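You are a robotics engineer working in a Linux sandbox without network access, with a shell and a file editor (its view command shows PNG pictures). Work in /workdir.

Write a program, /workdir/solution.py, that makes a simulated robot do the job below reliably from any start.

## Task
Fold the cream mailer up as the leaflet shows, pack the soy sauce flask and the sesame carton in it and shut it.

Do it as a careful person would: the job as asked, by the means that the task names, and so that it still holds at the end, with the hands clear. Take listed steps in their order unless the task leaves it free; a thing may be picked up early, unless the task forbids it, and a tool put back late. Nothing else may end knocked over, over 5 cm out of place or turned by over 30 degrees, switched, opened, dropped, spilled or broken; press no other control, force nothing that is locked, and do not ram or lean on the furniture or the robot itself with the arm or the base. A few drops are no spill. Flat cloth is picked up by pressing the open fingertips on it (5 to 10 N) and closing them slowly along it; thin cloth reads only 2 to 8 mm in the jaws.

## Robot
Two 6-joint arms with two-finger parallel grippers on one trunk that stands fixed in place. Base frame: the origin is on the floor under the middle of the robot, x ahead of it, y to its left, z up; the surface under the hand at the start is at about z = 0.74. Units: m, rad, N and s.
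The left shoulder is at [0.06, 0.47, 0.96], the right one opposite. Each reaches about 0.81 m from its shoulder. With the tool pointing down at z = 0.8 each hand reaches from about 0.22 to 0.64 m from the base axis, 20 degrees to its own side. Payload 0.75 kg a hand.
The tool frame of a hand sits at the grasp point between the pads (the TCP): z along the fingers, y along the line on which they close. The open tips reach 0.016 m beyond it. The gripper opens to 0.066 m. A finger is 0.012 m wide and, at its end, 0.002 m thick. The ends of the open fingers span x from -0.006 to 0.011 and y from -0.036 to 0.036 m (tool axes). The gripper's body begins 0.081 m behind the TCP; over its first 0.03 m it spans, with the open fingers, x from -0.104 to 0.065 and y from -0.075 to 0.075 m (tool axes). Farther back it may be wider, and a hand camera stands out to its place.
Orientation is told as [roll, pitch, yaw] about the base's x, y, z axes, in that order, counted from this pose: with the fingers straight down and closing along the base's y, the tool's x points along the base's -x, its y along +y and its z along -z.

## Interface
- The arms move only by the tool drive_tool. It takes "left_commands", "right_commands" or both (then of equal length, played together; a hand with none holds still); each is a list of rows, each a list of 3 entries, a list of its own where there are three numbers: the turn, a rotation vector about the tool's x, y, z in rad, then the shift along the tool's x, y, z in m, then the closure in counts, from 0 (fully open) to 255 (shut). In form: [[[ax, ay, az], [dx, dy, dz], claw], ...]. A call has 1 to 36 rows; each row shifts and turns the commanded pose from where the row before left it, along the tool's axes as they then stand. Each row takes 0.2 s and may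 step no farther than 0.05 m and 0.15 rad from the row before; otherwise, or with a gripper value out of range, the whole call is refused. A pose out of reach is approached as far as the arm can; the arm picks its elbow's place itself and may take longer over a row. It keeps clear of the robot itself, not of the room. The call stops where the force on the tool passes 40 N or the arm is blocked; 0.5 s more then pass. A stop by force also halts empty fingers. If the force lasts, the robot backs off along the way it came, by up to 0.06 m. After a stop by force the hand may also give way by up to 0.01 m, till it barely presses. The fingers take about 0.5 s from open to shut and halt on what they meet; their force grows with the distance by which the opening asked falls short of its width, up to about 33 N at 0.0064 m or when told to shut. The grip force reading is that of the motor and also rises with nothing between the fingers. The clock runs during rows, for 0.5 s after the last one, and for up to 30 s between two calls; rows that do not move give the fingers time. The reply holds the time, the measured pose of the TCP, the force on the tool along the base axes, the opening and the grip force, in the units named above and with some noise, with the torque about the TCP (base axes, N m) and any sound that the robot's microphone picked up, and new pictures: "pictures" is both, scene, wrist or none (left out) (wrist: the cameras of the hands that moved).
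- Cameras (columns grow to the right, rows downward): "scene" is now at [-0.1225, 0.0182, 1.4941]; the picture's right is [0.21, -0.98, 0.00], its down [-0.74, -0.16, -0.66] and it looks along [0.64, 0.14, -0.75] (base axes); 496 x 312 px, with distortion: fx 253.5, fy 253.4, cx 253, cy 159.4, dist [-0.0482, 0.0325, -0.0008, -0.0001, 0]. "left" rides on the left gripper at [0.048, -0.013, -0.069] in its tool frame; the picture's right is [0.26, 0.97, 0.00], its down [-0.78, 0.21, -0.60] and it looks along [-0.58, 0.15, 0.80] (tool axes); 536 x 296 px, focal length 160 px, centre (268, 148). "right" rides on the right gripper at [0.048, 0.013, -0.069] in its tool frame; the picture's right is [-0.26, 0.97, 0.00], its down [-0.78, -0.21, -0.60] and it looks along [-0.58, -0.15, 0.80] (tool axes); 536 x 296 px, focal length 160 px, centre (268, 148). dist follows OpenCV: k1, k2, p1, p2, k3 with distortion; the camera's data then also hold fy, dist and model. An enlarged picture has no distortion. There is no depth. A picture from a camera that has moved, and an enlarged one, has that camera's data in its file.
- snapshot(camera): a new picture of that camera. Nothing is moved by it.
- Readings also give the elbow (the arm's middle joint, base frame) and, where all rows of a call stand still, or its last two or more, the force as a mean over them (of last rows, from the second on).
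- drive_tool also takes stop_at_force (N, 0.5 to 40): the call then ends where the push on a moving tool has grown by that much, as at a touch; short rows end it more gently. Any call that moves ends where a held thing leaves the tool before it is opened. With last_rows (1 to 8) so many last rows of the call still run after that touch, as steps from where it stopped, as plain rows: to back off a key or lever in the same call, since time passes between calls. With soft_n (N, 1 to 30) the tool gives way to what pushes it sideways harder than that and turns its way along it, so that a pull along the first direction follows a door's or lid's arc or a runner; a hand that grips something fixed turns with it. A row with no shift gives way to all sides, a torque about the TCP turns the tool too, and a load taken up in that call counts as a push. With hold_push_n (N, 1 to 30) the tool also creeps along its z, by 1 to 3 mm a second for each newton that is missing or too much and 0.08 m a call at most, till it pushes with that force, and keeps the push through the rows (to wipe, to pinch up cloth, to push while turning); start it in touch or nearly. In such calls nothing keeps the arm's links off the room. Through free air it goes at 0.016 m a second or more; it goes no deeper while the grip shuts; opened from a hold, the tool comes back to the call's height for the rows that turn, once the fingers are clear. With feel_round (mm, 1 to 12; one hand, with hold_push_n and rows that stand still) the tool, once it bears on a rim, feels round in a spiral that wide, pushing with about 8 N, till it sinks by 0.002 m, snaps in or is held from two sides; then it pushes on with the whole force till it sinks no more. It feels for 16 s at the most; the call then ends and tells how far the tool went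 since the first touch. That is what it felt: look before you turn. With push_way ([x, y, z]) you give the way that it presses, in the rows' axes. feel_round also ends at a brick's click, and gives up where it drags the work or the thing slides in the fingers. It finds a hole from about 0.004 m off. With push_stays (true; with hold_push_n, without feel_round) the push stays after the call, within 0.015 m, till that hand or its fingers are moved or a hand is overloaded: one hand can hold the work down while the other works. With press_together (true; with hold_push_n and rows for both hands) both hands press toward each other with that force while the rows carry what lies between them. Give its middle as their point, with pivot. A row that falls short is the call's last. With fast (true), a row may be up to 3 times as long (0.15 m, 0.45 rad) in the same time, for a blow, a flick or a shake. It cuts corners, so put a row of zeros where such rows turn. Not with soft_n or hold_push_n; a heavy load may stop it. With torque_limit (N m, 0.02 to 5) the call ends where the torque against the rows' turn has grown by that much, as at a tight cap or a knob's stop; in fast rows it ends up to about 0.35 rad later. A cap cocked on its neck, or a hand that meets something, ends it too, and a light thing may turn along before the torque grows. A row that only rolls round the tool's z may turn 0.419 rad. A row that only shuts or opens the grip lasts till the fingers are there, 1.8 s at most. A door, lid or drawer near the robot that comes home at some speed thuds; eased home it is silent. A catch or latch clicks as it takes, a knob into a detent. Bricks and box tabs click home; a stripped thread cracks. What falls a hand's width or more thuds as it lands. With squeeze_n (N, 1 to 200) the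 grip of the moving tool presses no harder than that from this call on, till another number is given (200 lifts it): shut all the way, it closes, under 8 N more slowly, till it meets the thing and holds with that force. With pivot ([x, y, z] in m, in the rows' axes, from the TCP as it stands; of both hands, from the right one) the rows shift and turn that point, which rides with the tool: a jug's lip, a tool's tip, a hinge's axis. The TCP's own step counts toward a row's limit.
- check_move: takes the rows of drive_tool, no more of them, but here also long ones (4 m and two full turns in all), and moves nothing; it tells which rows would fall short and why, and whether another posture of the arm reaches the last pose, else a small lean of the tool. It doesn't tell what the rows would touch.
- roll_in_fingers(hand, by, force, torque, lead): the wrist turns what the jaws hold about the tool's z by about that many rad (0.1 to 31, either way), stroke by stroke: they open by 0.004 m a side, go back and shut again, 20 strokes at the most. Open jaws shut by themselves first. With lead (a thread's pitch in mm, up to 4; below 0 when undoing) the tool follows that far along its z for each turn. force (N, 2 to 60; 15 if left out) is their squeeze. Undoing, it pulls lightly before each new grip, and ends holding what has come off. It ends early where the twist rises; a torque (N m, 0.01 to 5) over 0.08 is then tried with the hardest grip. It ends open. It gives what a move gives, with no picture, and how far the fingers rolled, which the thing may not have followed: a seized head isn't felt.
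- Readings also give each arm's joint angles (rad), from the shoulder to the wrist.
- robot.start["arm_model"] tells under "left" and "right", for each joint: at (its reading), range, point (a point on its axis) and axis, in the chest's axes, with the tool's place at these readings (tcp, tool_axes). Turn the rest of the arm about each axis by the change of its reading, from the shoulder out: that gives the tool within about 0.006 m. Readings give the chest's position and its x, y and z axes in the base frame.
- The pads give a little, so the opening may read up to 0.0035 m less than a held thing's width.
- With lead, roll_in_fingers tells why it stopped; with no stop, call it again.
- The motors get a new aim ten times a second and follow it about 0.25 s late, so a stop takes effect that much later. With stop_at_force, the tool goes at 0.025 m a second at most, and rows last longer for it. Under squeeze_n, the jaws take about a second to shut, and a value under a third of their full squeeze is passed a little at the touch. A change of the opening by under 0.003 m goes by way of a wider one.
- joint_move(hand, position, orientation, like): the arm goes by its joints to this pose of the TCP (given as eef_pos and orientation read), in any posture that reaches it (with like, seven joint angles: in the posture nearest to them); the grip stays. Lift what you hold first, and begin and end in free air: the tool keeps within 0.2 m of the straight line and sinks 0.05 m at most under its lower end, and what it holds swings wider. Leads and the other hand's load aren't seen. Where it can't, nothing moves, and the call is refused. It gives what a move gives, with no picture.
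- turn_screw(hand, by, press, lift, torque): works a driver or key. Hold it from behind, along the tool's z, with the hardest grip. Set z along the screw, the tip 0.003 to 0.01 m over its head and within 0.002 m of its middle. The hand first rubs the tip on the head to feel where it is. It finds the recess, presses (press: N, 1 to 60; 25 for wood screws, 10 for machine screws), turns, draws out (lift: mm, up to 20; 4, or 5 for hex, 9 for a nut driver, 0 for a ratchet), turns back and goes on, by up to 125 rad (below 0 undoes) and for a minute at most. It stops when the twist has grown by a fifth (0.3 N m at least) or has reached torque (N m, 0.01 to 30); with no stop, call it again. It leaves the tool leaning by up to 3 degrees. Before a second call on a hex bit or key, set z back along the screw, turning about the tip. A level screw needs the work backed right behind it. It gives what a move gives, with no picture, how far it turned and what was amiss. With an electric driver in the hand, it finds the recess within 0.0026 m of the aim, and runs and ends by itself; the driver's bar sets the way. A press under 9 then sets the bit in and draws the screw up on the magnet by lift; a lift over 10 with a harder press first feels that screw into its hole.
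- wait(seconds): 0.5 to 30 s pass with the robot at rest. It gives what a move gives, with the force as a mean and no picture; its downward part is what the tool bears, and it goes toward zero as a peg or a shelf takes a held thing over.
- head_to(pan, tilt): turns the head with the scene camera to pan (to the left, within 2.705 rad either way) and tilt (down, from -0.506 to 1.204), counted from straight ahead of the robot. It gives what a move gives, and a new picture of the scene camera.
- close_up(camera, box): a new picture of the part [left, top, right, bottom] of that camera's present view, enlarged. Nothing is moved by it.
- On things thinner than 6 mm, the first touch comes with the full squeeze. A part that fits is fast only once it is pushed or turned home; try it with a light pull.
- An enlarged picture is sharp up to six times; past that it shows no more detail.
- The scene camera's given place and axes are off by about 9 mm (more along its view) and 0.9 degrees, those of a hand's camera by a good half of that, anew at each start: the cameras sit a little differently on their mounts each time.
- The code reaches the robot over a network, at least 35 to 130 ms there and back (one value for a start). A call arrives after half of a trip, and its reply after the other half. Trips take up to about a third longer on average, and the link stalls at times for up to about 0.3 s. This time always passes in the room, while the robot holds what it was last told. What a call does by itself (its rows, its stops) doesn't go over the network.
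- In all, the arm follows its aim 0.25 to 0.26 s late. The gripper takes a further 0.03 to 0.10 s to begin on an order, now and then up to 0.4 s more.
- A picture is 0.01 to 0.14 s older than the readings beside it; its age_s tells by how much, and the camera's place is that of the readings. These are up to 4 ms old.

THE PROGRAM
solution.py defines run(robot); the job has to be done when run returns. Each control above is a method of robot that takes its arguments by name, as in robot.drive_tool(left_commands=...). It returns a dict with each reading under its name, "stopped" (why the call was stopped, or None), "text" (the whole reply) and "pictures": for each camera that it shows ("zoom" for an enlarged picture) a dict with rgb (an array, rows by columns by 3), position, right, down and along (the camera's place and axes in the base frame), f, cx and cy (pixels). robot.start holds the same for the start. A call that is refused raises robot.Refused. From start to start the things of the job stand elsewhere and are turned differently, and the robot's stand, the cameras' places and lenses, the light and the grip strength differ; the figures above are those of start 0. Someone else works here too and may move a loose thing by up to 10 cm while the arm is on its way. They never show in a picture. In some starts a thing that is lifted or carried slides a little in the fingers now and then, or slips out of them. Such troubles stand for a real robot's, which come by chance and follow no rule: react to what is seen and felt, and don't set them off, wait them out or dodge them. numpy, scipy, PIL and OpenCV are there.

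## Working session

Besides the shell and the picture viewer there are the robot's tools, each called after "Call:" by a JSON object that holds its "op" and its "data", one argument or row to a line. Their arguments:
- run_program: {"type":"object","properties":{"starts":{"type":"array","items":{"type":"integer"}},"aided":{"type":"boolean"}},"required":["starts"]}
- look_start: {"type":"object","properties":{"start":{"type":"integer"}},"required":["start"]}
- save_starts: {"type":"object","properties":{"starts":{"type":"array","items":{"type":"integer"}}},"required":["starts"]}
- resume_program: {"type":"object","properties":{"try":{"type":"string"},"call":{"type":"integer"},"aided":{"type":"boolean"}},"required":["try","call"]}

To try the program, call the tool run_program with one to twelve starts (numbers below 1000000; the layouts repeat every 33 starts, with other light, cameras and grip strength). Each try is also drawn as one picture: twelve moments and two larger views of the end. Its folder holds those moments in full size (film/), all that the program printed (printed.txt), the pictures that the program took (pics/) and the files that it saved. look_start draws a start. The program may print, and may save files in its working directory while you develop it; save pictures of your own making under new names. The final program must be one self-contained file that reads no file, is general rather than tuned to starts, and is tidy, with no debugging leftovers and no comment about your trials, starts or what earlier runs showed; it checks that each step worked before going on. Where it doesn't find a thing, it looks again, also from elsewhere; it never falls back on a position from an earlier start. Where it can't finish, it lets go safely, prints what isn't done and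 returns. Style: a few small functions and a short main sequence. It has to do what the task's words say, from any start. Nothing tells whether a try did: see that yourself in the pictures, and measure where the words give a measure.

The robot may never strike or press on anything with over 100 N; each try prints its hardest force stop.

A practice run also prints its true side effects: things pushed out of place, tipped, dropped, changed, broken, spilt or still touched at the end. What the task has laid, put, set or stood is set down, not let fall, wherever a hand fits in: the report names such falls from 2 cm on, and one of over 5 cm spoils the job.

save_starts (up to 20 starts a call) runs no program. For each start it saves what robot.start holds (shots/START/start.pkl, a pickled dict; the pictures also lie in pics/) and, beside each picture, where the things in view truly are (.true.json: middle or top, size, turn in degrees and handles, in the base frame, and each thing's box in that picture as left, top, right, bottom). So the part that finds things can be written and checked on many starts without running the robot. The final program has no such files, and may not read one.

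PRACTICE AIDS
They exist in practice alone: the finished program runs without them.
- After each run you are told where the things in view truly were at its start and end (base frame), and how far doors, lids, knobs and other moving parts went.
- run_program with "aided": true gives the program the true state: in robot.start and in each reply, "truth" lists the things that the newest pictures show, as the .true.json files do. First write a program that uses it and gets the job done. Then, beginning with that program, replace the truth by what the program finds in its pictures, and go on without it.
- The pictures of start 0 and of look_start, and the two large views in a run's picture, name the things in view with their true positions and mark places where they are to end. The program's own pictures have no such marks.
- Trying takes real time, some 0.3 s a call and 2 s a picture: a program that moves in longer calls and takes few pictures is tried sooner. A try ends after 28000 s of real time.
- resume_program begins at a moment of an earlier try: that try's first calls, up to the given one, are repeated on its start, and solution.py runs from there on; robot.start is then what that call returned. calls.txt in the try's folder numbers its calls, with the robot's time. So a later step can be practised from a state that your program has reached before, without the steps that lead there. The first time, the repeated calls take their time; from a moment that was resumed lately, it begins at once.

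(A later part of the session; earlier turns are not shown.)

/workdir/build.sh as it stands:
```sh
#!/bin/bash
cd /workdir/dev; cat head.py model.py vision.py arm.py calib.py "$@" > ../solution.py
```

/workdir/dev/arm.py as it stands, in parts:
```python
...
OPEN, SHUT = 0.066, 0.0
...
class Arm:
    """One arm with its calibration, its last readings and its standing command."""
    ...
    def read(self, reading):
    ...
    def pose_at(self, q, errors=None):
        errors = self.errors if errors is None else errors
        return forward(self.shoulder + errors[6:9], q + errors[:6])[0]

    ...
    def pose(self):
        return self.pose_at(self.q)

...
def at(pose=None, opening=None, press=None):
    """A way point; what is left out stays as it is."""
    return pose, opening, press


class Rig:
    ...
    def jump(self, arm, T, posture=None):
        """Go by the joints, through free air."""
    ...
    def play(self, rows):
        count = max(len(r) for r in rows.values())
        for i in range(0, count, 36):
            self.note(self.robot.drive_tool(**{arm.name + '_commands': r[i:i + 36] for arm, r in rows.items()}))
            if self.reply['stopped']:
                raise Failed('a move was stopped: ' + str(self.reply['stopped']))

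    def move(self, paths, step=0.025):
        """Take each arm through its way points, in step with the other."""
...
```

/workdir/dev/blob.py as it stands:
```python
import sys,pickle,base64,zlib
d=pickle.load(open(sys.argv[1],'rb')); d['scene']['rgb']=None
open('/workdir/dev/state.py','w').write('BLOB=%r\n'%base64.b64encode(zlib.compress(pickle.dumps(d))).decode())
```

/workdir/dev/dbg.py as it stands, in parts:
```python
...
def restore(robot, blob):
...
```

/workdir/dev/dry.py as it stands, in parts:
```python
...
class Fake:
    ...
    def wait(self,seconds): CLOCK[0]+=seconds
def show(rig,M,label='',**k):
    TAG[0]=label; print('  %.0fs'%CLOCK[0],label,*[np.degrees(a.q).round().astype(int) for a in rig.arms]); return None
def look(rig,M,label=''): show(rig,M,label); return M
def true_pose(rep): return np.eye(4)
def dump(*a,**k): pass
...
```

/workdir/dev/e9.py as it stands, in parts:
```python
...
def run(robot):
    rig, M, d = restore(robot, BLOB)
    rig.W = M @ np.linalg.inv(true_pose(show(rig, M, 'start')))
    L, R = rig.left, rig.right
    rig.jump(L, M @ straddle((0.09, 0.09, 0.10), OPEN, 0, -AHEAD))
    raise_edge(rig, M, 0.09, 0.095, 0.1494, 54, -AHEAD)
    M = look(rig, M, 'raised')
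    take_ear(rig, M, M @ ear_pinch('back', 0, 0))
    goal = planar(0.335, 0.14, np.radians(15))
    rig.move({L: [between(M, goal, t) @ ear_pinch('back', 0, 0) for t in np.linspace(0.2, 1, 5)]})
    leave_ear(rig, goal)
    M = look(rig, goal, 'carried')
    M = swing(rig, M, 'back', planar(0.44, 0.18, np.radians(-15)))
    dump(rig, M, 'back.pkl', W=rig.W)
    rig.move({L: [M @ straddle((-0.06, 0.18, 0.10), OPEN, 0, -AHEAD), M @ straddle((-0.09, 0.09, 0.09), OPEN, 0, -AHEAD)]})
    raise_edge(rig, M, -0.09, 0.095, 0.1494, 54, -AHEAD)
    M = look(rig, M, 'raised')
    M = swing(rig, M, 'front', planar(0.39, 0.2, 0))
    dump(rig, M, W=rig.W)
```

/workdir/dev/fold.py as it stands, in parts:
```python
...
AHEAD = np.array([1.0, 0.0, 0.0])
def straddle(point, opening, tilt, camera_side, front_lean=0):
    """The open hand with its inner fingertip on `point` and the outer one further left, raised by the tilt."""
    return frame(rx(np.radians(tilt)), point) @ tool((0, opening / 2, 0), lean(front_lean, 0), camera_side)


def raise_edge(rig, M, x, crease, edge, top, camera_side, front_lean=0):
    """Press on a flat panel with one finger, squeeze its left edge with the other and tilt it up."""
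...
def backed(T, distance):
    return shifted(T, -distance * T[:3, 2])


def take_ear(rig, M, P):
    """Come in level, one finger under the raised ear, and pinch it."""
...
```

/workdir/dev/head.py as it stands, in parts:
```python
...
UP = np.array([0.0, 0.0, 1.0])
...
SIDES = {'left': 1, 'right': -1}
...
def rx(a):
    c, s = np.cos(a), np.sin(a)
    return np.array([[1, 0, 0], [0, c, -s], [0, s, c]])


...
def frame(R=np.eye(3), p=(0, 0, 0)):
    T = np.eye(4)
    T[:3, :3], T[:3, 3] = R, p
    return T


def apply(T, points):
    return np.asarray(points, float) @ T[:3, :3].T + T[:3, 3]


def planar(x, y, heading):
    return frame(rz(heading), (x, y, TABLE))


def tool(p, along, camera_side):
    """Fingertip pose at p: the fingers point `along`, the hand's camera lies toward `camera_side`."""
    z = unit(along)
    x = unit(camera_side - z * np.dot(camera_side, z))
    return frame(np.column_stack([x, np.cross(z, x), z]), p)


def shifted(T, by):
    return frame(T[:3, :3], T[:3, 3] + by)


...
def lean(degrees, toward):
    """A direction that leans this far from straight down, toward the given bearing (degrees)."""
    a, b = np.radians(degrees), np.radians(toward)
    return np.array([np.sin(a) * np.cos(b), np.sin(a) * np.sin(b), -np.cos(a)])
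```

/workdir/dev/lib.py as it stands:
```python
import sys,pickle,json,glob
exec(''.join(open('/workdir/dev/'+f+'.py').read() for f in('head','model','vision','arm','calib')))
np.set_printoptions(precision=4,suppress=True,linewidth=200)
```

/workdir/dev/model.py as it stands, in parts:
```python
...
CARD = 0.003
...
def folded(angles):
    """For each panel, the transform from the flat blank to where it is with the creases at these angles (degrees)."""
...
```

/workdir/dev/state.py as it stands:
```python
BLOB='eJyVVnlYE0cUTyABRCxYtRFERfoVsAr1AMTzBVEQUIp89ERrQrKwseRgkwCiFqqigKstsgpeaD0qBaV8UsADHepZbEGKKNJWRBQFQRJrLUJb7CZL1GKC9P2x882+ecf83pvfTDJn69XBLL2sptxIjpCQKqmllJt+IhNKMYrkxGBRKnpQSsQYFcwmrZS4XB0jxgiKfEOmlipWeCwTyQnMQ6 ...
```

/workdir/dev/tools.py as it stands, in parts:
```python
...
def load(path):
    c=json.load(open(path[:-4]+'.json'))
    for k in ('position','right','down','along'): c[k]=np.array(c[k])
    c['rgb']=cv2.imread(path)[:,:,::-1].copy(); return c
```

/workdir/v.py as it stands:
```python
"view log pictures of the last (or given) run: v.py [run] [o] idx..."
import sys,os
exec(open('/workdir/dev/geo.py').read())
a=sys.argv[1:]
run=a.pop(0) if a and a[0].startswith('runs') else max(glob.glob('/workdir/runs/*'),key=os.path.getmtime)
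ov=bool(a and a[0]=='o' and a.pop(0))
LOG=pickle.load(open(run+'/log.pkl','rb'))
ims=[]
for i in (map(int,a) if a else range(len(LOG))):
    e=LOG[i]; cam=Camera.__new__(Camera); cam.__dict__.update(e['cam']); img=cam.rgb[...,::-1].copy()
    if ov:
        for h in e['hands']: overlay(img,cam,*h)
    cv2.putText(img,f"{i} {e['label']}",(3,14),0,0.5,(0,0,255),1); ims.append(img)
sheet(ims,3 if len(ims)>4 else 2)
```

```bash
cd /workdir && cat >> dev/fold.py <<'EOF'
def hold_panel(rig, M):
    """The right hand presses the flat right side panel on the table."""
    T = M @ tool((0, -0.19, CARD), lean(22, 90), (0, -1, 0))
    rig.move({rig.right: [at(shifted(T, 0.1 * UP), OPEN), shifted(T, 0.012 * UP), T, at(press=20), at()]})


def ear_push(side, end, wall, angle):
    """The pose of the shut fingertips behind an ear that stands at this angle."""
    s, t, name = SIDES[side], 1 if end == 'back' else -1, f'{side} {end} ear'
    radius = np.interp(angle, (-28, 90), (0.046, 0.038))
    bearing = np.interp(angle, (0, 140), (100, 75) if end == 'back' else (65, 85))
    point = apply(folded({end: wall, name: angle})[name], (t * 0.083, s * (0.095 + radius), -0.004))
    return tool(point, lean(53, -s * bearing), -AHEAD)


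def fold_ear(rig, arm, M, end, wall):
    start = M @ ear_push(arm.name, end, wall, -28)
    out = arm.side * M[:3, 1]
    rig.move({arm: [at(shifted(start, 0.04 * out + 0.07 * UP), SHUT), shifted(start, 0.03 * out + 0.01 * UP), start] +
              [M @ ear_push(arm.name, end, wall, angle) for angle in range(-10, 141, 15)]})
    show(rig, M, end + ' ear')
    rig.robot.wait(seconds=3)
    rig.move({arm: [M @ ear_push(arm.name, end, wall, angle) for angle in (120, 95, 70)] + [shifted(M @ ear_push(arm.name, end, wall, 70), 0.05 * out + 0.07 * UP)]})


def panel_pinch(outer, top, inner, slant=np.radians(25)):
    grip = tool((0, 0.1722 + 0.036, CARD / 2), (np.sin(slant), -np.cos(slant), 0), -AHEAD)
    return folded({'left outer': outer, 'left top': top, 'left inner': inner})['left inner'] @ grip


def roll_grip(side, outer, fold, depth=0.035, slant=np.radians(25)):
    """The jaws astride the side wall's top, with the outer wall raised and the inner one folded by these angles."""
    s = SIDES[side]
    panels = folded({side + ' outer': outer, side + ' top': fold / 2, side + ' inner': fold / 2})
    a = apply(panels[side + ' outer'], (-0.005, s * (0.1653 - depth), 0))
    b = apply(panels[side + ' inner'], (-0.005, s * (0.1722 + depth), 0))
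    tilt = min(np.arctan2(b[2] - a[2], s * (a[1] - b[1])), np.radians(65))
    opening = min(np.linalg.norm(b - a), OPEN)
    hand = tool((0, s * opening / 2, 0), lean(np.degrees(slant), 0), -AHEAD)
    return frame(rx(-s * tilt), b) @ hand, opening
EOF
cat > dev/e11.py <<'EOF'
def run(robot):
    rig, M, d = restore(robot, BLOB)
    rig.W = d['W']
    L, R = rig.left, rig.right
    hold_panel(rig, M)
    M = look(rig, M, 'held')
    fold_ear(rig, L, M, 'back', 74)
    M = look(rig, M, 'ear done')
    fold_ear(rig, L, M, 'front', 80)
    M = look(rig, M, 'ear done')
    dump(rig, M, 'ears.pkl', W=rig.W)
    rig.move({L: [at(M @ straddle((-0.008, 0.175, 0.07), OPEN, -10, -AHEAD, 8), OPEN)]})
    raise_edge(rig, M, -0.008, 0.1722, 0.2362, 30, -AHEAD, 8)
    M = look(rig, M, 'raised')
    take_ear(rig, M, M @ panel_pinch(0, 5, 35))
    rig.move({L: [M @ panel_pinch(90 * t, 5 + 10 * t, 35 - 10 * t) for t in np.linspace(0.1, 1, 10)]})
    show(rig, M, 'stage 1'); rig.robot.wait(seconds=3)
    rig.move({L: [M @ panel_pinch(90 - 35 * t, 15 - 8 * t, 25 - 8 * t) for t in np.linspace(0.25, 1, 4)]})
    rig.move({L: [at(opening=0.04), backed(L.aim, 0.05)]})
    M = look(rig, M, 'let go')
    dump(rig, M, 'stage1.pkl', W=rig.W)
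    def G(*a):
        T, o = roll_grip('left', *a); return at(M @ T, o)
    rig.move({L: [at(shifted(G(45, 20)[0], 0.04 * M[:3, 1] + 0.02 * UP), OPEN), G(45, 20)]}); show(rig, M, 'touch')
    rig.move({L: [G(a, f) for a, f in ((55, 25), (65, 30), (75, 35), (85, 40), (90, 50))]}); show(rig, M, '50')
    rig.move({L: [G(90, f) for f in range(60, 101, 10)]}); show(rig, M, '100')
    rig.move({L: [G(90, f) for f in range(110, 141, 10)]}); show(rig, M, '140')
    rig.move({L: [G(90, f) for f in range(150, 181, 10)] + [at(opening=SHUT), at(), at()]}); show(rig, M, '180'); print(L.width)
    dump(rig, M, W=rig.W)
    rig.move({L: [at(opening=0.04), at()]}); show(rig, M, 'open')
EOF
cat >> dev/dry.py <<'EOF'
EOF
./build.sh fold.py dbg.py state.py e11.py; python3 dev/dry.py
```

```text
  6s held [ 15  18 135 -56  61 -29] [ 50  48  76  25  39 -50]
  13s back ear [ -6  32 129 -97  46  74] [ 50  48  76  25  39 -50]
  18s ear done [ 11  22 122 -62  63  51] [ 50  48  76  25  39 -50]
  23s front ear [ -6  29 138 -93  50  77] [ 50  48  76  25  39 -50]
  28s ear done [ 14  12 143 -74  55  68] [ 50  48  76  25  39 -50]
  37s top [-31  24 126  41  46 -63] [ 50  48  76  25  39 -50]
0.045
  39s raised [-27   8 127  23  45 -43] [ 50  48  76  25  39 -50]
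  44s around [ 20  30 143 -99  51 102] [ 50  48  76  25  39 -50]
0.05
  45s pinched [ 20  30 143 -99  51 102] [ 50  48  76  25  39 -50]
0.003
!! fast joint pinched left [-14.   1. 145. -47.   7.  26.]
!! fast joint pinched left [-19.   0. 144.  -0.   8. -22.]
  49s stage 1 [-54  25 110  45  69 -72] [ 50  48  76  25  39 -50]
!! fast joint stage 1 left [-21.  -2. 143.  -3.  10. -22.]
  56s let go [-20 -14 144  -2  21 -23] [ 50  48  76  25  39 -50]
  60s touch [ 22  33 143 -96  65  97] [ 50  48  76  25  39 -50]
  62s 50 [  -2   30  147 -120   64   98] [ 50  48  76  25  39 -50]
  63s 100 [ -16   17  147 -131   33  100] [ 50  48  76  25  39 -50]
  65s 140 [ -28   14  143 -154    7  119] [ 50  48  76  25  39 -50]Traceback (most recent call last):
  File "/workdir/dev/dry.py", line 30, in <module>
    run(Fake())
    ~~~^^^^^^^^
  File "<string>", line 724, in run
  File "<string>", line 430, in move
  File "/workdir/dev/dry.py", line 9, in row
    r=_row(self,T,o,p)
  File "<string>", line 373, in row
Failed: the left wrist would have to flip
```

```bash
cd /workdir && sed -i 's/slant=np.radians(25)/slant=np.radians(10)/; s/grip = tool((0, 0.1722 + 0.036/grip = tool((-0.022, 0.1722 + 0.036/; s/(-0.005, s \*/(-0.026, s */' dev/fold.py && ./build.sh fold.py dbg.py state.py e11.py; python3 dev/dry.py | tail -12
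```

```text
  45s pinched [ 20  29 137 -74  52  81] [ 50  48  76  25  39 -50]
0.003
  49s stage 1 [-52  27 103  31  78 -63] [ 50  48  76  25  39 -50]
  56s let go [-16  -9 134 -12  41 -11] [ 50  48  76  25  39 -50]
  59s touch [ 23  33 136 -76  66  83] [ 50  48  76  25  39 -50]
  61s 50 [  2  29 141 -96  62  83] [ 50  48  76  25  39 -50]
  62s 100 [-12  17 141 -91  34  66] [ 50  48  76  25  39 -50]
  64s 140 [-24  13 137 -50  16  19] [ 50  48  76  25  39 -50]
  66s 180 [-34  15 130  12  25 -46] [ 50  48  76  25  39 -50]
0.003
  67s open [-34  15 130  12  25 -46] [ 50  48  76  25  39 -50]
time 66.80000000000001
```

Call:
{"op": "resume_program", "data": {
  "try": "021_start1",
  "call": 79,
  "aided": true
}}

```text
start 1: the program crashed; ended at 149 s after 2 calls; force stops 0; side effects: mailer right roll is still touched; mailer right inner is still touched; picture: runs/022_start1/film.png
truly, at the start (base frame, m): cream mailer middle [0.362, 0.128, 0.741], turned -91.0 degrees; soy sauce flask middle [0.405, -0.341, 0.759], turned 124.0 degrees; cream mailer inside top [0.366, 0.128, 0.743], turned -91.0 degrees; sesame carton middle [0.357, -0.268, 0.758], turned 117.0 degrees; cream mailer front wall middle [0.269, 0.129, 0.741], turned to 0.0 degrees (shut 90.0, open 0.0); cream mailer right outer wall middle [0.36, -0.004, 0.741], turned to -0.0 degrees (shut 90.0, open 0.0); cream mailer back wall middle [0.454, 0.127, 0.741], turned to -0.0 degrees (shut 90.0, open 0.0); cream mailer right front ear middle [0.269, 0.008, 0.741], turned to -0.0 degrees (shut 90.0, open 0.0); cream mailer right wall top middle [0.36, -0.041, 0.741], turned to 0.0 degrees (shut 90.0, open 0.0); cream mailer right back ear middle [0.452, 0.006, 0.741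], turned to 0.0 degrees (shut 90.0, open 0.0); cream mailer left outer wall middle [0.363, 0.26, 0.741], turned to -0.0 degrees (shut 90.0, open 0.0); cream mailer left front ear middle [0.272, 0.25, 0.741], turned to -0.0 degrees (shut 90.0, open 0.0); yellow board middle [0.384, -0.304, 0.744], turned 121.0 degrees; cream mailer left back ear middle [0.454, 0.249, 0.741], turned to 0.0 degrees (shut 90.0, open 0.0); cream mailer right inner wall middle [0.36, -0.077, 0.741], turned to 0.0 degrees (shut 90.0, open 0.0); cream mailer left wall top middle [0.363, 0.297, 0.741], turned to 0.0 degrees (shut 90.0, open 0.0)
truly, at the end (base frame, m): cream mailer middle [0.424, 0.18, 0.742], turned -111.0 degrees; soy sauce flask middle [0.405, -0.341, 0.759], turned 124.0 degrees; cream mailer inside top [0.428, 0.179, 0.743], turned -111.0 degrees; sesame carton middle [0.357, -0.268, 0.758], turned 117.0 degrees; cream mailer right wall top middle [0.365, 0.022, 0.741], turned to -0.1 degrees (shut 90.0, open 0.0); cream mailer right inner wall middle [0.352, -0.012, 0.741], turned to 0.1 degrees (shut 90.0, open 0.0); cream mailer right outer wall middle [0.378, 0.057, 0.741], turned to -0.0 degrees (shut 90.0, open 0.0); cream mailer right back ear middle [0.445, 0.043, 0.772], turned to -1.1 degrees (shut 90.0, open 0.0); cream mailer left front ear middle [0.382, 0.326, 0.742], turned to 0.0 degrees (shut 90.0, open 0.0); cream mailer right front ear middle [0.296, 0.099, 0.742], turned to 0.3 degrees (shut 90.0, open 0.0); cream mailer right lid wing middle [0.472, 0.043, 0.862], turned to 0.5 degrees (shut 90.0, open 0.0); cream mailer back wall middle [0.488, 0.156, 0.774], turned to 74.1 degrees (shut 90.0, open 0.0); cream mailer left wall top middle [0.484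, 0.338, 0.742], turned to 0.5 degrees (shut 90.0, open 0.0); cream mailer left outer wall middle [0.471, 0.304, 0.742], turned to 0.0 degrees (shut 90.0, open 0.0); cream mailer left inner wall middle [0.497, 0.372, 0.742], turned to 0.3 degrees (shut 90.0, open 0.0); cream mailer front wall middle [0.338, 0.213, 0.742], turned to -0.0 degrees (shut 90.0, open 0.0)
truly, parts that move: cream mailer front wall turns from 90 (shut) to 0 (open) degrees: 0 at the start, 0 to 1.3 on the way, -0 at the end; cream mailer right outer wall turns from 90 (shut) to 0 (open) degrees: -0 at the start, -0 to 0.3 on the way, -0 at the end; cream mailer back wall turns from 90 (shut) to 0 (open) degrees: -0 at the start, -0 to 137 on the way, 74.1 at the end; cream mailer right front ear turns from 90 (shut) to 0 (open) degrees: -0 at the start, -0 to 0.3 on the way, 0.3 at the end; cream mailer right wall top turns from 90 (shut) to 0 (open) degrees: 0 at the start, -0.1 to 0 on the way, -0.1 at the end; cream mailer right back ear turns from 90 (shut) to 0 (open) degrees: 0 at the start, -3.6 to 0.5 on the way, -1.1 at the end; cream mailer left outer wall turns from 90 (shut) to 0 (open) degrees: -0 at the start, -0 to 1.9 on the way, 0 at the end; cream mailer left front ear turns from 90 (shut) to 0 (open) degrees: -0 at the start, -0 to 1.4 on the way, 0 at the end
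0 held |  @[0.424, 0.18, 0.742] -21.0 0 Rbe=-1 back=74 | L [-54 178  80] R [  -3 -190    3]
   moved [ 41.1 -20.6] -20.9
Traceback (most recent call last):
  File "solution.py", line 703, in run
    fold_ear(rig, L, M, 'back', 74)
    ~~~~~~~~^^^^^^^^^^^^^^^^^^^^^^^
  File "solution.py", line 604, in fold_ear
    rig.move({arm: [at(shifted(start, 0.04 * out + 0.07 * UP), SHUT), shifted(start, 0.03 * out + 0.01 * UP), start] +
    ~~~~~~~~^^^^^^^^^^^^^^^^^^^^^^^^^^^^^^^^^^^^^^^^^^^^^^^^^^^^^^^^^^^^^^^^^^^^^^^^^^^^^^^^^^^^^^^^^^^^^^^^^^^^^^^^^^
  File "solution.py", line 425, in move
    lines[arm] = arm.line(*point) if isinstance(point, tuple) else arm.line(point)
                                                                   ~~~~~~~~^^^^^^^
  File "solution.py", line 359, in line
    last = self.posture(B, first)
  File "solution.py", line 347, in posture
    raise Failed(f'the {self.name} arm cannot reach {T[:3, 3].round(3)}')
<run_path>.Failed: the left arm cannot reach [0.572 0.301 0.767]
```

```bash
cd /workdir
python3 dev/blob.py runs/006_start1/state.pkl
python3 - <<'EOF'
s=open('/workdir/dev/e9.py').read()
s=s.replace('def run(robot):\n    rig, M, d = restore(robot, BLOB)\n    rig.W = M @ np.linalg.inv(true_pose(show(rig, M, \'start\')))\n','def walls(rig, M):\n')
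s=s.replace("    dump(rig, M, 'back.pkl', W=rig.W)\n","").replace("    dump(rig, M, W=rig.W)\n","    return M\n").replace("planar(0.39, 0.2, 0)","planar(0.41, 0.2, 0)")
open('/workdir/dev/w1.py','w').write(s)
s=open('/workdir/dev/e11.py').read()
s=s.replace("    rig.W = d['W']\n","    rig.W = M @ np.linalg.inv(true_pose(show(rig, M, 'start')))\n    M = walls(rig, M)\n")
open('/workdir/dev/e11.py','w').write(s)
EOF
./build.sh fold.py dbg.py state.py w1.py e11.py; python3 dev/dry.py | tail -22
```

```text
  92s held [ 14  20 131 -56  61 -30] [ 50  50  72  24  40 -48]
  99s back ear [ -5  34 123 -91  47  69] [ 50  50  72  24  40 -48]
  104s ear done [ 11  25 115 -60  66  49] [ 50  50  72  24  40 -48]
  108s front ear [ -4  31 132 -87  51  72] [ 50  50  72  24  40 -48]
  114s ear done [ 14  15 137 -72  56  65] [ 50  50  72  24  40 -48]
  123s top [-29  26 122  42  46 -59] [ 50  50  72  24  40 -48]
0.045
  125s raised [-25  11 123  22  45 -39] [ 50  50  72  24  40 -48]
  129s around [ 19  31 131 -70  53  76] [ 50  50  72  24  40 -48]
0.05
  130s pinched [ 19  31 131 -70  53  76] [ 50  50  72  24  40 -48]
0.003
  135s stage 1 [-50  29 101  33  77 -60] [ 50  50  72  24  40 -48]
  141s let go [-14  -5 130 -13  42  -6] [ 50  50  72  24  40 -48]
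  145s touch [ 21  34 130 -74  68  78] [ 50  50  72  24  40 -48]
  146s 50 [  2  30 135 -92  63  79] [ 50  50  72  24  40 -48]
  148s 100 [-10  19 136 -84  35  62] [ 50  50  72  24  40 -48]
  149s 140 [-21  15 133 -46  19  19] [ 50  50  72  24  40 -48]
  151s 180 [-31  17 127  10  26 -40] [ 50  50  72  24  40 -48]
0.003
  152s open [-31  17 127  10  26 -40] [ 50  50  72  24  40 -48]
time 152.49999999999997
```

Call:
{"op": "resume_program", "data": {
  "try": "006_start1",
  "call": 35,
  "aided": true
}}

```text
start 1: the program crashed; ended at 188 s after 65 calls; force stops 0; side effects: mailer right inner is still touched; picture: runs/023_start1/film.png
truly, at the start (base frame, m): cream mailer middle [0.362, 0.128, 0.741], turned -91.0 degrees; soy sauce flask middle [0.405, -0.341, 0.759], turned 124.0 degrees; cream mailer inside top [0.366, 0.128, 0.743], turned -91.0 degrees; sesame carton middle [0.357, -0.268, 0.758], turned 117.0 degrees; cream mailer front wall middle [0.269, 0.129, 0.741], turned to 0.0 degrees (shut 90.0, open 0.0); cream mailer right outer wall middle [0.36, -0.004, 0.741], turned to -0.0 degrees (shut 90.0, open 0.0); cream mailer back wall middle [0.454, 0.127, 0.741], turned to -0.0 degrees (shut 90.0, open 0.0); cream mailer right front ear middle [0.269, 0.008, 0.741], turned to -0.0 degrees (shut 90.0, open 0.0); cream mailer right wall top middle [0.36, -0.041, 0.741], turned to 0.0 degrees (shut 90.0, open 0.0); cream mailer right back ear middle [0.452, 0.006, 0.741], turned to 0.0 degrees (shut 90.0, open 0.0); cream mailer left outer wall middle [0.363, 0.26, 0.741], turned to -0.0 degrees (shut 90.0, open 0.0); cream mailer left front ear middle [0.272, 0.25, 0.741], turned to -0.0 degrees (shut 90.0, open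 0.0); yellow board middle [0.384, -0.304, 0.744], turned 121.0 degrees; cream mailer left back ear middle [0.454, 0.249, 0.741], turned to 0.0 degrees (shut 90.0, open 0.0); cream mailer right inner wall middle [0.36, -0.077, 0.741], turned to 0.0 degrees (shut 90.0, open 0.0); cream mailer left wall top middle [0.363, 0.297, 0.741], turned to 0.0 degrees (shut 90.0, open 0.0)
truly, at the end (base frame, m): cream mailer middle [0.402, 0.199, 0.742], turned -91.0 degrees; soy sauce flask middle [0.405, -0.341, 0.759], turned 124.0 degrees; cream mailer inside top [0.406, 0.199, 0.743], turned -91.0 degrees; sesame carton middle [0.357, -0.268, 0.758], turned 117.0 degrees; cream mailer right inner wall middle [0.397, -0.006, 0.741], turned to 0.5 degrees (shut 90.0, open 0.0); cream mailer right wall top middle [0.398, 0.03, 0.741], turned to -0.4 degrees (shut 90.0, open 0.0); cream mailer left inner wall middle [0.406, 0.404, 0.742], turned to 0.6 degrees (shut 90.0, open 0.0); cream mailer left wall top middle [0.405, 0.368, 0.742], turned to -0.6 degrees (shut 90.0, open 0.0); cream mailer right outer wall middle [0.399, 0.067, 0.741], turned to -0.0 degrees (shut 90.0, open 0.0); cream mailer left outer wall middle [0.404, 0.331, 0.742], turned to 0.0 degrees (shut 90.0, open 0.0); cream mailer right front ear middle [0.33, 0.079, 0.772], turned to -1.1 degrees (shut 90.0, open 0.0); cream mailer right back ear middle [0.471, 0.076, 0.771], turned to -1.0 degrees (shut 90.0, open 0.0); cream mailer left front ear middle [0.36, 0.301, 0.78], turned to 76.8 degrees (shut 90.0, open 0.0); cream mailer left back ear middle [0.451, 0.299, 0.781], turned to 75.7 degrees (shut 90.0, open 0.0); cream mailer right lid wing middle [0.505, 0.085, 0.857], turned to 0.3 degrees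 (shut 90.0, open 0.0); cream mailer left lid wing middle [0.51, 0.308, 0.857], turned to 0.3 degrees (shut 90.0, open 0.0)
truly, parts that move: cream mailer front wall turns from 90 (shut) to 0 (open) degrees: 0 at the start, -0.2 to 137.4 on the way, 72.6 at the end; cream mailer right outer wall turns from 90 (shut) to 0 (open) degrees: -0 at the start, -0.5 to 0.1 on the way, -0 at the end; cream mailer back wall turns from 90 (shut) to 0 (open) degrees: -0 at the start, -0 to 137.3 on the way, 68 at the end; cream mailer right front ear turns from 90 (shut) to 0 (open) degrees: -0 at the start, -3.8 to 0.3 on the way, -1.1 at the end; cream mailer right wall top turns from 90 (shut) to 0 (open) degrees: 0 at the start, -0.4 to 0 on the way, -0.4 at the end; cream mailer right back ear turns from 90 (shut) to 0 (open) degrees: 0 at the start, -4.1 to 0.4 on the way, -1 at the end; cream mailer left outer wall turns from 90 (shut) to 0 (open) degrees: -0 at the start, -0 to 1.7 on the way, 0 at the end; cream mailer left front ear turns from 90 (shut) to 0 (open) degrees: -0 at the start, -14.2 to 135.6 on the way, 76.8 at the end
  77  86] R [  77 -642  261]
   moved [ 0.9 -1.7] 0.1
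14 around |  @[0.426, 0.183, 0.742] -20.0 0 Lfe=27 Lbe=4 back=75 Rbe=-1 | L [-97 116  29] R [  75 -640  261]
0.0493
15 pinched |  @[0.426, 0.18, 0.742] -20.0 0 Lfe=47 Lbe=4 back=72 Rbe=-1 | L [-96 117  30] R [  75 -640  261]
0.0017
16 90 |  @[0.395, 0.193, 0.743] -7.0 1 Lfe=-3 Lbe=4 front=86 back=72 Rbe=-1 | L [-56 127  41] R [-113 -650  261]
17 140 |  @[0.403, 0.198, 0.743] -2.0 1 Lfe=-14 Lbe=4 front=137 back=72 Rfe=-2 Rbe=-1 | L [-35 126  35] R [-113 -650  261]
18 90 |  @[0.402, 0.199, 0.742] -1.0 1 Lfe=3 Lbe=4 front=89 back=72 Rfe=-1 Rbe=-1 | L [-58 128  41] R [-113 -650  261]
19 released |  @[0.402, 0.199, 0.741] -1.0 0 Lfe=3 Lbe=4 front=80 back=72 Rfe=-1 | L [-56 173  80] R [-113 -650  261]
   moved [-0.3 -4.3] 0.2
20 held |  @[0.402, 0.199, 0.742] -1.0 0 Lfe=3 Rfe=-1 Rbe=-1 Lbe=4 front=80 | L [-56 178  81] R [  -2 -190    3]
   moved [-0.  -0.1] -0.1
21 back ear |  @[0.402, 0.199, 0.742] -1.0 0 Lbe=134 back=73 Rfe=-1 Rbe=-1 Lfe=3 front=80 | L [38 72 34] R [  -2 -190    3]
22 ear done |  @[0.402, 0.199, 0.742] -1.0 0 Rfe=-1 Rbe=-1 Lbe=76 Lfe=3 | L [ 34 164 107] R [  -2 -190    3]
   moved [ 0. -0.] 0.0
23 front ear |  @[0.402, 0.199, 0.742] -1.0 0 Lfe=136 Lbe=76 front=72 Rbe=-1 Rfe=-1 back=68 | L [-32  72  32] R [  -2 -190    3]
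24 ear done |  @[0.402, 0.199, 0.742] -1.0 0 Rbe=-1 Rfe=-1 Lfe=77 Lbe=76 front=72 | L [-27 165 104] R [  -2 -190    3]
   moved [-0.  0.] -0.0
STATE ears.pkl t 170.9
25 top |  @[0.402, 0.199, 0.742] -1.0 0 Rfe=-1 Rbe=-1 Lfe=96 Lbe=76 front=73 | L [-10 207  19] R [  -1 -190    3]
0.0444
26 raised |  @[0.402, 0.199, 0.742] -1.0 0 Rfe=-1 Rbe=-1 Lfe=77 Lbe=76 front=73 | L [ -8 181  89] R [  -1 -190    3]
   moved [ 0. -0.] 0.0
27 around |  @[0.402, 0.199, 0.742] -1.0 0 Rfe=-1 Rbe=-1 Lfe=77 Lbe=76 front=73 | L [-23 202  27] R [  -1 -190    3]
0.0497
28 pinched |  @[0.402, 0.199, 0.742] -1.0 0 Rfe=-1 Rbe=-1 Lfe=77 Lbe=76 front=73 | L [-23 202  27] R [  -1 -190    3]
0.0001
Traceback (most recent call last):
  File "solution.py", line 737, in run
    take_ear(rig, M, M @ panel_pinch(0, 5, 35))
    ~~~~~~~~^^^^^^^^^^^^^^^^^^^^^^^^^^^^^^^^^^^
  File "solution.py", line 580, in take_ear
    assert rig.left.width > 0.0015
           ^^^^^^^^^^^^^^^^^^^^^^^
AssertionError
```

```bash
cd /workdir && python3 v.py 21 23 24 25 26 28
```

```text
(no output)
```

View /tmp/a.png

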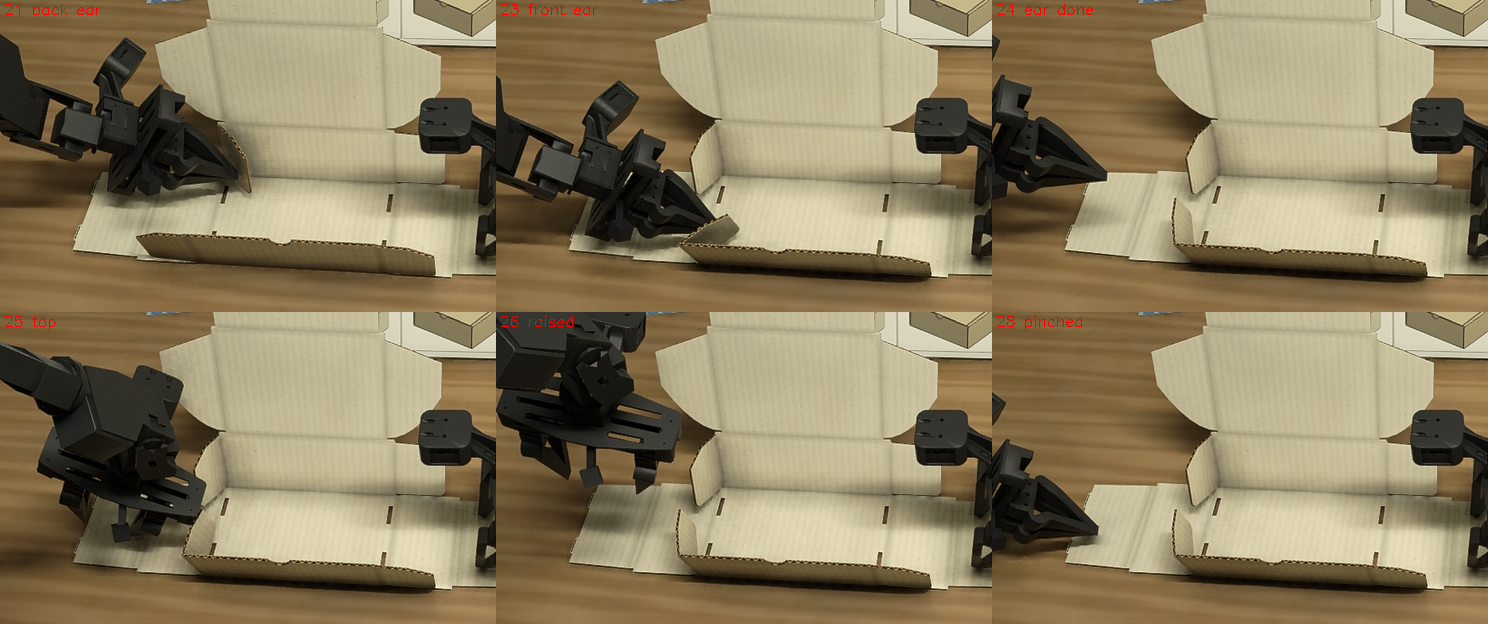

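```bash
cd /workdir && cat > dev/e10.py <<'EOF'
def run(robot):
    rig, M, d = restore(robot, BLOB)
    rig.W = M @ np.linalg.inv(true_pose(show(rig, M, 'start')))
    L, R = rig.left, rig.right
    rig.jump(L, M @ straddle((0, 0.17, 0.08), OPEN, 0, -AHEAD))
    def ang(rep): return [t['now'] for t in rep['truth'] if t['name'].endswith(('left inner wall', 'left wall top', 'left outer wall'))]
    A = ((-4.5, 0.059), (-3, 0.054), (-1.5, 0.049), (0, 0.045))
    B = ((-3.5, 0.060), (-2, 0.056), (-0.5, 0.052))
    crease, edge = 0.1722, 0.2362
    for x, fl, steps, p2 in ((-0.008, 8, A, 20), (-0.008, 0, A, 20), (-0.008, 0, B, 20), (-0.008, 8, B, 20), (-0.008, 8, B, 10), (-0.008, 8, A, 10), (-0.008, 0, A, 10), (-0.031, 0, B, 20)):
        def hand(opening, tilt, lift=0.0, out=0.0):
            point = (x, edge + out - opening, max(CARD, -opening * np.sin(np.radians(tilt))) + lift)
            swing = frame(rx(np.radians(max(tilt, 0))), (0, crease, 0)) @ frame(p=(0, -crease, 0))
            return at(M @ swing @ straddle(point, opening, min(tilt, 0), -AHEAD, fl), opening)
        rig.move({L: [hand(OPEN, -4.5, 0.012, 0.004), hand(OPEN, -4.5, 0, 0.004), at(press=20), at()]})
        ws = []
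        for t, o in steps:
            rig.move({L: [hand(o, t), at()]}); T = np.linalg.inv(M) @ L.pose; ws.append((round(1000 * L.width, 1), round(np.degrees(np.arcsin(T[2, 1])), 1), round(1000 * T[2, 3], 1)))
        rig.move({L: [(*hand(o, 4)[:2], p2), hand(o, 9)]})
        rep = show(rig, M, 'top')
        print('   ##', x, fl, len(steps), p2, np.array(ws).tolist(), L.width, ang(rep), L.force)
        rig.move({L: [hand(o, 0), at(opening=OPEN), at(press=0), hand(OPEN, 0, 0.015, 0.004)]})
        M = rig.W @ true_pose(show(rig, M, 'off'))
EOF
./build.sh fold.py dbg.py state.py e10.py
```

```text
(no output)
```

Call:
{"op": "resume_program", "data": {
  "try": "006_start1",
  "call": 35,
  "aided": true
}}

```text
start 1: the program crashed; ended at 57 s after 3 calls; force stops 1, the hardest at 41 N; side effects: none; picture: runs/024_start1/film.png
truly, at the start (base frame, m): cream mailer middle [0.362, 0.128, 0.741], turned -91.0 degrees; soy sauce flask middle [0.405, -0.341, 0.759], turned 124.0 degrees; cream mailer inside top [0.366, 0.128, 0.743], turned -91.0 degrees; sesame carton middle [0.357, -0.268, 0.758], turned 117.0 degrees; cream mailer front wall middle [0.269, 0.129, 0.741], turned to 0.0 degrees (shut 90.0, open 0.0); cream mailer right outer wall middle [0.36, -0.004, 0.741], turned to -0.0 degrees (shut 90.0, open 0.0); cream mailer back wall middle [0.454, 0.127, 0.741], turned to -0.0 degrees (shut 90.0, open 0.0); cream mailer right front ear middle [0.269, 0.008, 0.741], turned to -0.0 degrees (shut 90.0, open 0.0); cream mailer right wall top middle [0.36, -0.041, 0.741], turned to 0.0 degrees (shut 90.0, open 0.0); cream mailer right back ear middle [0.452, 0.006, 0.741], turned to 0.0 degrees (shut 90.0, open 0.0);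 cream mailer left outer wall middle [0.363, 0.26, 0.741], turned to -0.0 degrees (shut 90.0, open 0.0); cream mailer left front ear middle [0.272, 0.25, 0.741], turned to -0.0 degrees (shut 90.0, open 0.0); yellow board middle [0.384, -0.304, 0.744], turned 121.0 degrees; cream mailer left back ear middle [0.454, 0.249, 0.741], turned to 0.0 degrees (shut 90.0, open 0.0); cream mailer right inner wall middle [0.36, -0.077, 0.741], turned to 0.0 degrees (shut 90.0, open 0.0); cream mailer left wall top middle [0.363, 0.297, 0.741], turned to 0.0 degrees (shut 90.0, open 0.0)
truly, at the end (base frame, m): cream mailer middle [0.362, 0.128, 0.741], turned -91.0 degrees; soy sauce flask middle [0.405, -0.341, 0.759], turned 124.0 degrees; cream mailer inside top [0.366, 0.128, 0.743], turned -91.0 degrees; sesame carton middle [0.357, -0.268, 0.758], turned 117.0 degrees; cream mailer left inner wall middle [0.363, 0.333, 0.741], turned to 0.0 degrees (shut 90.0, open 0.0); cream mailer left wall top middle [0.363, 0.297, 0.741], turned to 0.0 degrees (shut 90.0, open 0.0); cream mailer left outer wall middle [0.363, 0.26, 0.741], turned to -0.0 degrees (shut 90.0, open 0.0); cream mailer left front ear middle [0.272, 0.25, 0.741], turned to -0.0 degrees (shut 90.0, open 0.0); cream mailer left back ear middle [0.454, 0.249, 0.741], turned to 0.0 degrees (shut 90.0, open 0.0); cream mailer left lid wing middle [0.546, 0.238, 0.741], turned to 0.0 degrees (shut 90.0, open 0.0); cream mailer front wall middle [0.269, 0.129, 0.741], turned to 0.0 degrees (shut 90.0, open 0.0); cream mailer back wall middle [0.454, 0.127, 0.741], turned to -0.0 degrees (shut 90.0, open 0.0); cream mailer lid middle [0.545, 0.126, 0.741], turned to -0.0 degrees (shut 90.0, open 0.0); yellow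 board middle [0.384, -0.304, 0.744], turned 121.0 degrees; cream mailer right front ear middle [0.269, 0.008, 0.741], turned to -0.0 degrees (shut 90.0, open 0.0); cream mailer right outer wall middle [0.36, -0.004, 0.741], turned to -0.0 degrees (shut 90.0, open 0.0)
truly, parts that move: cream mailer front wall turns from 90 (shut) to 0 (open) degrees: 0 at the start, 0 to 0 on the way, 0 at the end; cream mailer right outer wall turns from 90 (shut) to 0 (open) degrees: -0 at the start, -0 to -0 on the way, -0 at the end; cream mailer back wall turns from 90 (shut) to 0 (open) degrees: -0 at the start, -0 to -0 on the way, -0 at the end; cream mailer right front ear turns from 90 (shut) to 0 (open) degrees: -0 at the start, -0 to -0 on the way, -0 at the end; cream mailer right wall top turns from 90 (shut) to 0 (open) degrees: 0 at the start, 0 to 0 on the way, 0 at the end; cream mailer right back ear turns from 90 (shut) to 0 (open) degrees: 0 at the start, 0 to 0 on the way, 0 at the end; cream mailer left outer wall turns from 90 (shut) to 0 (open) degrees: -0 at the start, -0 to -0 on the way, -0 at the end; cream mailer left front ear turns from 90 (shut) to 0 (open) degrees: -0 at the start, -0 to -0 on the way, -0 at the end
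0 start |  @[0.362, 0.128, 0.741] -1.0 0 | L [-71 326 260] R [ -76 -572  262]
Traceback (most recent call last):
  File "solution.py", line 711, in run
    rig.move({L: [hand(OPEN, -4.5, 0.012, 0.004), hand(OPEN, -4.5, 0, 0.004), at(press=20), at()]})
    ~~~~~~~~^^^^^^^^^^^^^^^^^^^^^^^^^^^^^^^^^^^^^^^^^^^^^^^^^^^^^^^^^^^^^^^^^^^^^^^^^^^^^^^^^^^^^^^
  File "solution.py", line 431, in move
    self.play(rows)
    ~~~~~~~~~^^^^^^
  File "solution.py", line 416, in play
    raise Failed('a move was stopped: ' + str(self.reply['stopped']))
<run_path>.Failed: a move was stopped: stopped in row 8 (left hand): the force on the tool passed its limit at 41 N (the readings are from after the stop); the commanded pose is now the measured one
```

```bash
cd /workdir && python3 - <<'EOF'
s=open('dev/arm.py').read()
s=s.replace("""            if self.reply['stopped']:
                raise""","""            if self.reply['stopped']:
                for arm in rows:
                    arm.command, arm.aim, arm.lead, arm.press = arm.q.copy(), arm.pose, np.zeros(6), 0.0
                raise""")
s+='''
    def touch(self, arm, T):
        """Set the fingertips down at T. Returns how much higher than T they came to rest."""
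        self.move({arm: [shifted(T, 0.012 * UP), T, at(press=7)]})
        return arm.pose[2, 3] - T[2, 3]
'''
open('dev/arm.py','w').write(s)
s=open('dev/e10.py').read()
s=s.replace("rig.move({L: [hand(OPEN, -4.5, 0.012, 0.004), hand(OPEN, -4.5, 0, 0.004), at(press=20), at()]})","dz = rig.touch(L, hand(OPEN, -4.5, 0, 0.004)[0]); f0 = L.force; M = shifted(M, dz * UP); rig.move({L: [hand(OPEN, -4.5, 0, 0.004), at(press=18), at()]}); print('   ##', dz, f0, L.force)")
s=s.replace(", 20)",", 18)")
open('dev/e10.py','w').write(s)
EOF
./build.sh fold.py dbg.py state.py e10.py
```

```text
(no output)
```

Call:
{"op": "resume_program", "data": {
  "try": "006_start1",
  "call": 35,
  "aided": true
}}

```text
start 1: the program crashed; ended at 56 s after 3 calls; force stops 1, the hardest at 40 N; side effects: none; picture: runs/025_start1/film.png
truly, at the start (base frame, m): cream mailer middle [0.362, 0.128, 0.741], turned -91.0 degrees; soy sauce flask middle [0.405, -0.341, 0.759], turned 124.0 degrees; cream mailer inside top [0.366, 0.128, 0.743], turned -91.0 degrees; sesame carton middle [0.357, -0.268, 0.758], turned 117.0 degrees; cream mailer front wall middle [0.269, 0.129, 0.741], turned to 0.0 degrees (shut 90.0, open 0.0); cream mailer right outer wall middle [0.36, -0.004, 0.741], turned to -0.0 degrees (shut 90.0, open 0.0); cream mailer back wall middle [0.454, 0.127, 0.741], turned to -0.0 degrees (shut 90.0, open 0.0); cream mailer right front ear middle [0.269, 0.008, 0.741], turned to -0.0 degrees (shut 90.0, open 0.0); cream mailer right wall top middle [0.36, -0.041, 0.741], turned to 0.0 degrees (shut 90.0, open 0.0); cream mailer right back ear middle [0.452, 0.006, 0.741], turned to 0.0 degrees (shut 90.0, open 0.0); cream mailer left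 outer wall middle [0.363, 0.26, 0.741], turned to -0.0 degrees (shut 90.0, open 0.0); cream mailer left front ear middle [0.272, 0.25, 0.741], turned to -0.0 degrees (shut 90.0, open 0.0); yellow board middle [0.384, -0.304, 0.744], turned 121.0 degrees; cream mailer left back ear middle [0.454, 0.249, 0.741], turned to 0.0 degrees (shut 90.0, open 0.0); cream mailer right inner wall middle [0.36, -0.077, 0.741], turned to 0.0 degrees (shut 90.0, open 0.0); cream mailer left wall top middle [0.363, 0.297, 0.741], turned to 0.0 degrees (shut 90.0, open 0.0)
truly, at the end (base frame, m): cream mailer middle [0.362, 0.128, 0.741], turned -91.0 degrees; soy sauce flask middle [0.405, -0.341, 0.759], turned 124.0 degrees; cream mailer inside top [0.366, 0.128, 0.743], turned -91.0 degrees; sesame carton middle [0.357, -0.268, 0.758], turned 117.0 degrees; cream mailer left inner wall middle [0.363, 0.333, 0.741], turned to 0.0 degrees (shut 90.0, open 0.0); cream mailer left wall top middle [0.363, 0.297, 0.741], turned to 0.0 degrees (shut 90.0, open 0.0); cream mailer left outer wall middle [0.363, 0.26, 0.741], turned to -0.0 degrees (shut 90.0, open 0.0); cream mailer left front ear middle [0.272, 0.25, 0.741], turned to -0.0 degrees (shut 90.0, open 0.0); cream mailer left back ear middle [0.454, 0.249, 0.741], turned to 0.0 degrees (shut 90.0, open 0.0); cream mailer left lid wing middle [0.546, 0.238, 0.741], turned to 0.0 degrees (shut 90.0, open 0.0); cream mailer front wall middle [0.269, 0.129, 0.741], turned to 0.0 degrees (shut 90.0, open 0.0); cream mailer back wall middle [0.454, 0.127, 0.741], turned to -0.0 degrees (shut 90.0, open 0.0); cream mailer lid middle [0.545, 0.126, 0.741], turned to -0.0 degrees (shut 90.0, open 0.0); yellow board middle [0.384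, -0.304, 0.744], turned 121.0 degrees; cream mailer right front ear middle [0.269, 0.008, 0.741], turned to -0.0 degrees (shut 90.0, open 0.0); cream mailer right outer wall middle [0.36, -0.004, 0.741], turned to -0.0 degrees (shut 90.0, open 0.0)
truly, parts that move: cream mailer front wall turns from 90 (shut) to 0 (open) degrees: 0 at the start, 0 to 0 on the way, 0 at the end; cream mailer right outer wall turns from 90 (shut) to 0 (open) degrees: -0 at the start, -0 to -0 on the way, -0 at the end; cream mailer back wall turns from 90 (shut) to 0 (open) degrees: -0 at the start, -0 to -0 on the way, -0 at the end; cream mailer right front ear turns from 90 (shut) to 0 (open) degrees: -0 at the start, -0 to -0 on the way, -0 at the end; cream mailer right wall top turns from 90 (shut) to 0 (open) degrees: 0 at the start, 0 to 0 on the way, 0 at the end; cream mailer right back ear turns from 90 (shut) to 0 (open) degrees: 0 at the start, 0 to 0 on the way, 0 at the end; cream mailer left outer wall turns from 90 (shut) to 0 (open) degrees: -0 at the start, -0 to -0 on the way, -0 at the end; cream mailer left front ear turns from 90 (shut) to 0 (open) degrees: -0 at the start, -0 to -0 on the way, -0 at the end
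0 start |  @[0.362, 0.128, 0.741] -1.0 0 | L [-71 326 260] R [ -76 -572  262]
Traceback (most recent call last):
  File "solution.py", line 718, in run
    dz = rig.touch(L, hand(OPEN, -4.5, 0, 0.004)[0]); f0 = L.force; M = shifted(M, dz * UP); rig.move({L: [hand(OPEN, -4.5, 0, 0.004), at(press=18), at()]}); print('   ##', dz, f0, L.force)
  File "solution.py", line 437, in touch
    self.move({arm: [shifted(T, 0.012 * UP), T, at(press=7)]})
    ~~~~~~~~~^^^^^^^^^^^^^^^^^^^^^^^^^^^^^^^^^^^^^^^^^^^^^^^^^
  File "solution.py", line 433, in move
    self.play(rows)
    ~~~~~~~~~^^^^^^
  File "solution.py", line 418, in play
    raise Failed('a move was stopped: ' + str(self.reply['stopped']))
<run_path>.Failed: a move was stopped: stopped in row 5 (left hand): the force on the tool passed its limit at 40 N (the readings are from after the stop); the commanded pose is now the measured one
```

```bash
cd /workdir && grep '##' runs/025_start1/printed.txt
```

```text
    dz = rig.touch(L, hand(OPEN, -4.5, 0, 0.004)[0]); f0 = L.force; M = shifted(M, dz * UP); rig.move({L: [hand(OPEN, -4.5, 0, 0.004), at(press=18), at()]}); print('   ##', dz, f0, L.force)
```

```bash
cd /workdir && cat runs/025_start1/calls.txt | tail -4; python3 - <<'EOF'
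exec(open('/workdir/dev/lib.py').read())
st=pickle.load(open('runs/006_start1/state.pkl','rb'))
L=Arm.__new__(Arm); L.__dict__.update(st['arms'][0]); print(np.degrees(L.errors[:6]),L.errors[6:9])
inv=np.linalg.inv(st['mailer'])
for r in ('024','025','020'):
  for n,c,q,f,t,p,lead in [d for d in pickle.load(open(f'runs/{r}_start1/data.pkl','rb')) if d[0]=='left'][:3]:
    print(r,np.degrees(q).round(1),np.degrees(c-q).round(2),np.degrees(lead).round(1),(inv@L.pose_at(q))[:3,3],(inv@L.pose_at(c))[:3,3],f,p)
EOF
```

```text
35 52.8 s joint_move
36 52.8 s close_up
37 54.3 s joint_move
38 56.0 s drive_tool
[ 0.7519  0.2807 -0.3336  0.9905  1.7697 -0.0966] [ 0.0076 -0.0099  0.001 ]
024 [-24.5  10.5 124.   -0.7  44.  -24.6] [-0.1   0.02 -0.09 -0.03 -0.18  0.01] [-0.1  0.8  0.5  0.2 -0.2 -0.3] [-0.0011  0.2044  0.0789] [-0.0002  0.2033  0.0791] [-0.1  0.2  3.5] 0.0
024 [-23.8  18.1 135.4  -4.8  16.  -20.4] [ 0.02  1.72  0.41  0.58 -0.59 -0.43] [ 0.1  0.8  0.5 -0.2 -0.2  0.3] [-0.0104  0.2075  0.0053] [-0.0173  0.2115 -0.005 ] [-1.2  0.4  5.2] 20.0
025 [-24.6  10.6 124.   -0.7  44.3 -24.4] [-0.09 -0.14 -0.01 -0.01 -0.53 -0.16] [-0.1  0.8  0.5  0.2 -0.2 -0.3] [-0.0023  0.2048  0.0782] [-0.0002  0.2033  0.0791] [-1.3  0.8  3.2] 0.0
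025 [-24.1  18.2 135.3  -3.8  16.1 -21.3] [ 0.27  1.02  0.26 -0.4  -1.09  0.46] [ 0.1  0.8  0.5 -0.2 -0.2  0.3] [-0.0106  0.2072  0.0051] [-0.0119  0.2092 -0.0007] [-1.2  0.9  5.3] 7.0
020 [-29.1  27.7  94.9  -0.7  55.5 -28.9] [-0.12 -0.24 -0.75  0.03 -0.31 -0.21] [-0.1  0.8 -0.5  0.2 -0.2 -0.3] [0.0911 0.1235 0.0807] [0.0966 0.1195 0.086 ] [-5.4  3.   2.3] 0.0
020 [-27.4  35.6  99.   -7.5  41.7 -22.4] [ 0.17  1.24  0.51 -0.08 -0.33  0.3 ] [ 0.1  0.8  0.5 -0.2 -0.2  0.3] [0.0884 0.1204 0.0035] [ 0.0825  0.1248 -0.0079] [-5.2  2.  22.3] 20.0
020 [-26.6  35.4  99.6  -7.1  41.6 -23.1] [-0.14  0.67  0.46 -0.52 -0.54  1.57] [ 0.1  0.2  0.5 -0.2 -0.2  0.3] [0.0892 0.128  0.0028] [ 0.0846  0.1277 -0.0039] [-1.4  0.5 21.2] 20.0
```

```bash
cd /workdir && python3 - <<'EOF'
s=open('dev/arm.py').read()
s=s.replace("self.move({arm: [shifted(T, 0.012 * UP), T, at(press=7)]})","self.move({arm: [shifted(T, height * UP) for height in (0.016, 0.008, 0.004, 0.002, 0)] + [at(press=3), at(press=6)]})")
open('dev/arm.py','w').write(s)
EOF
./build.sh fold.py dbg.py state.py e10.py
```

```text
(no output)
```

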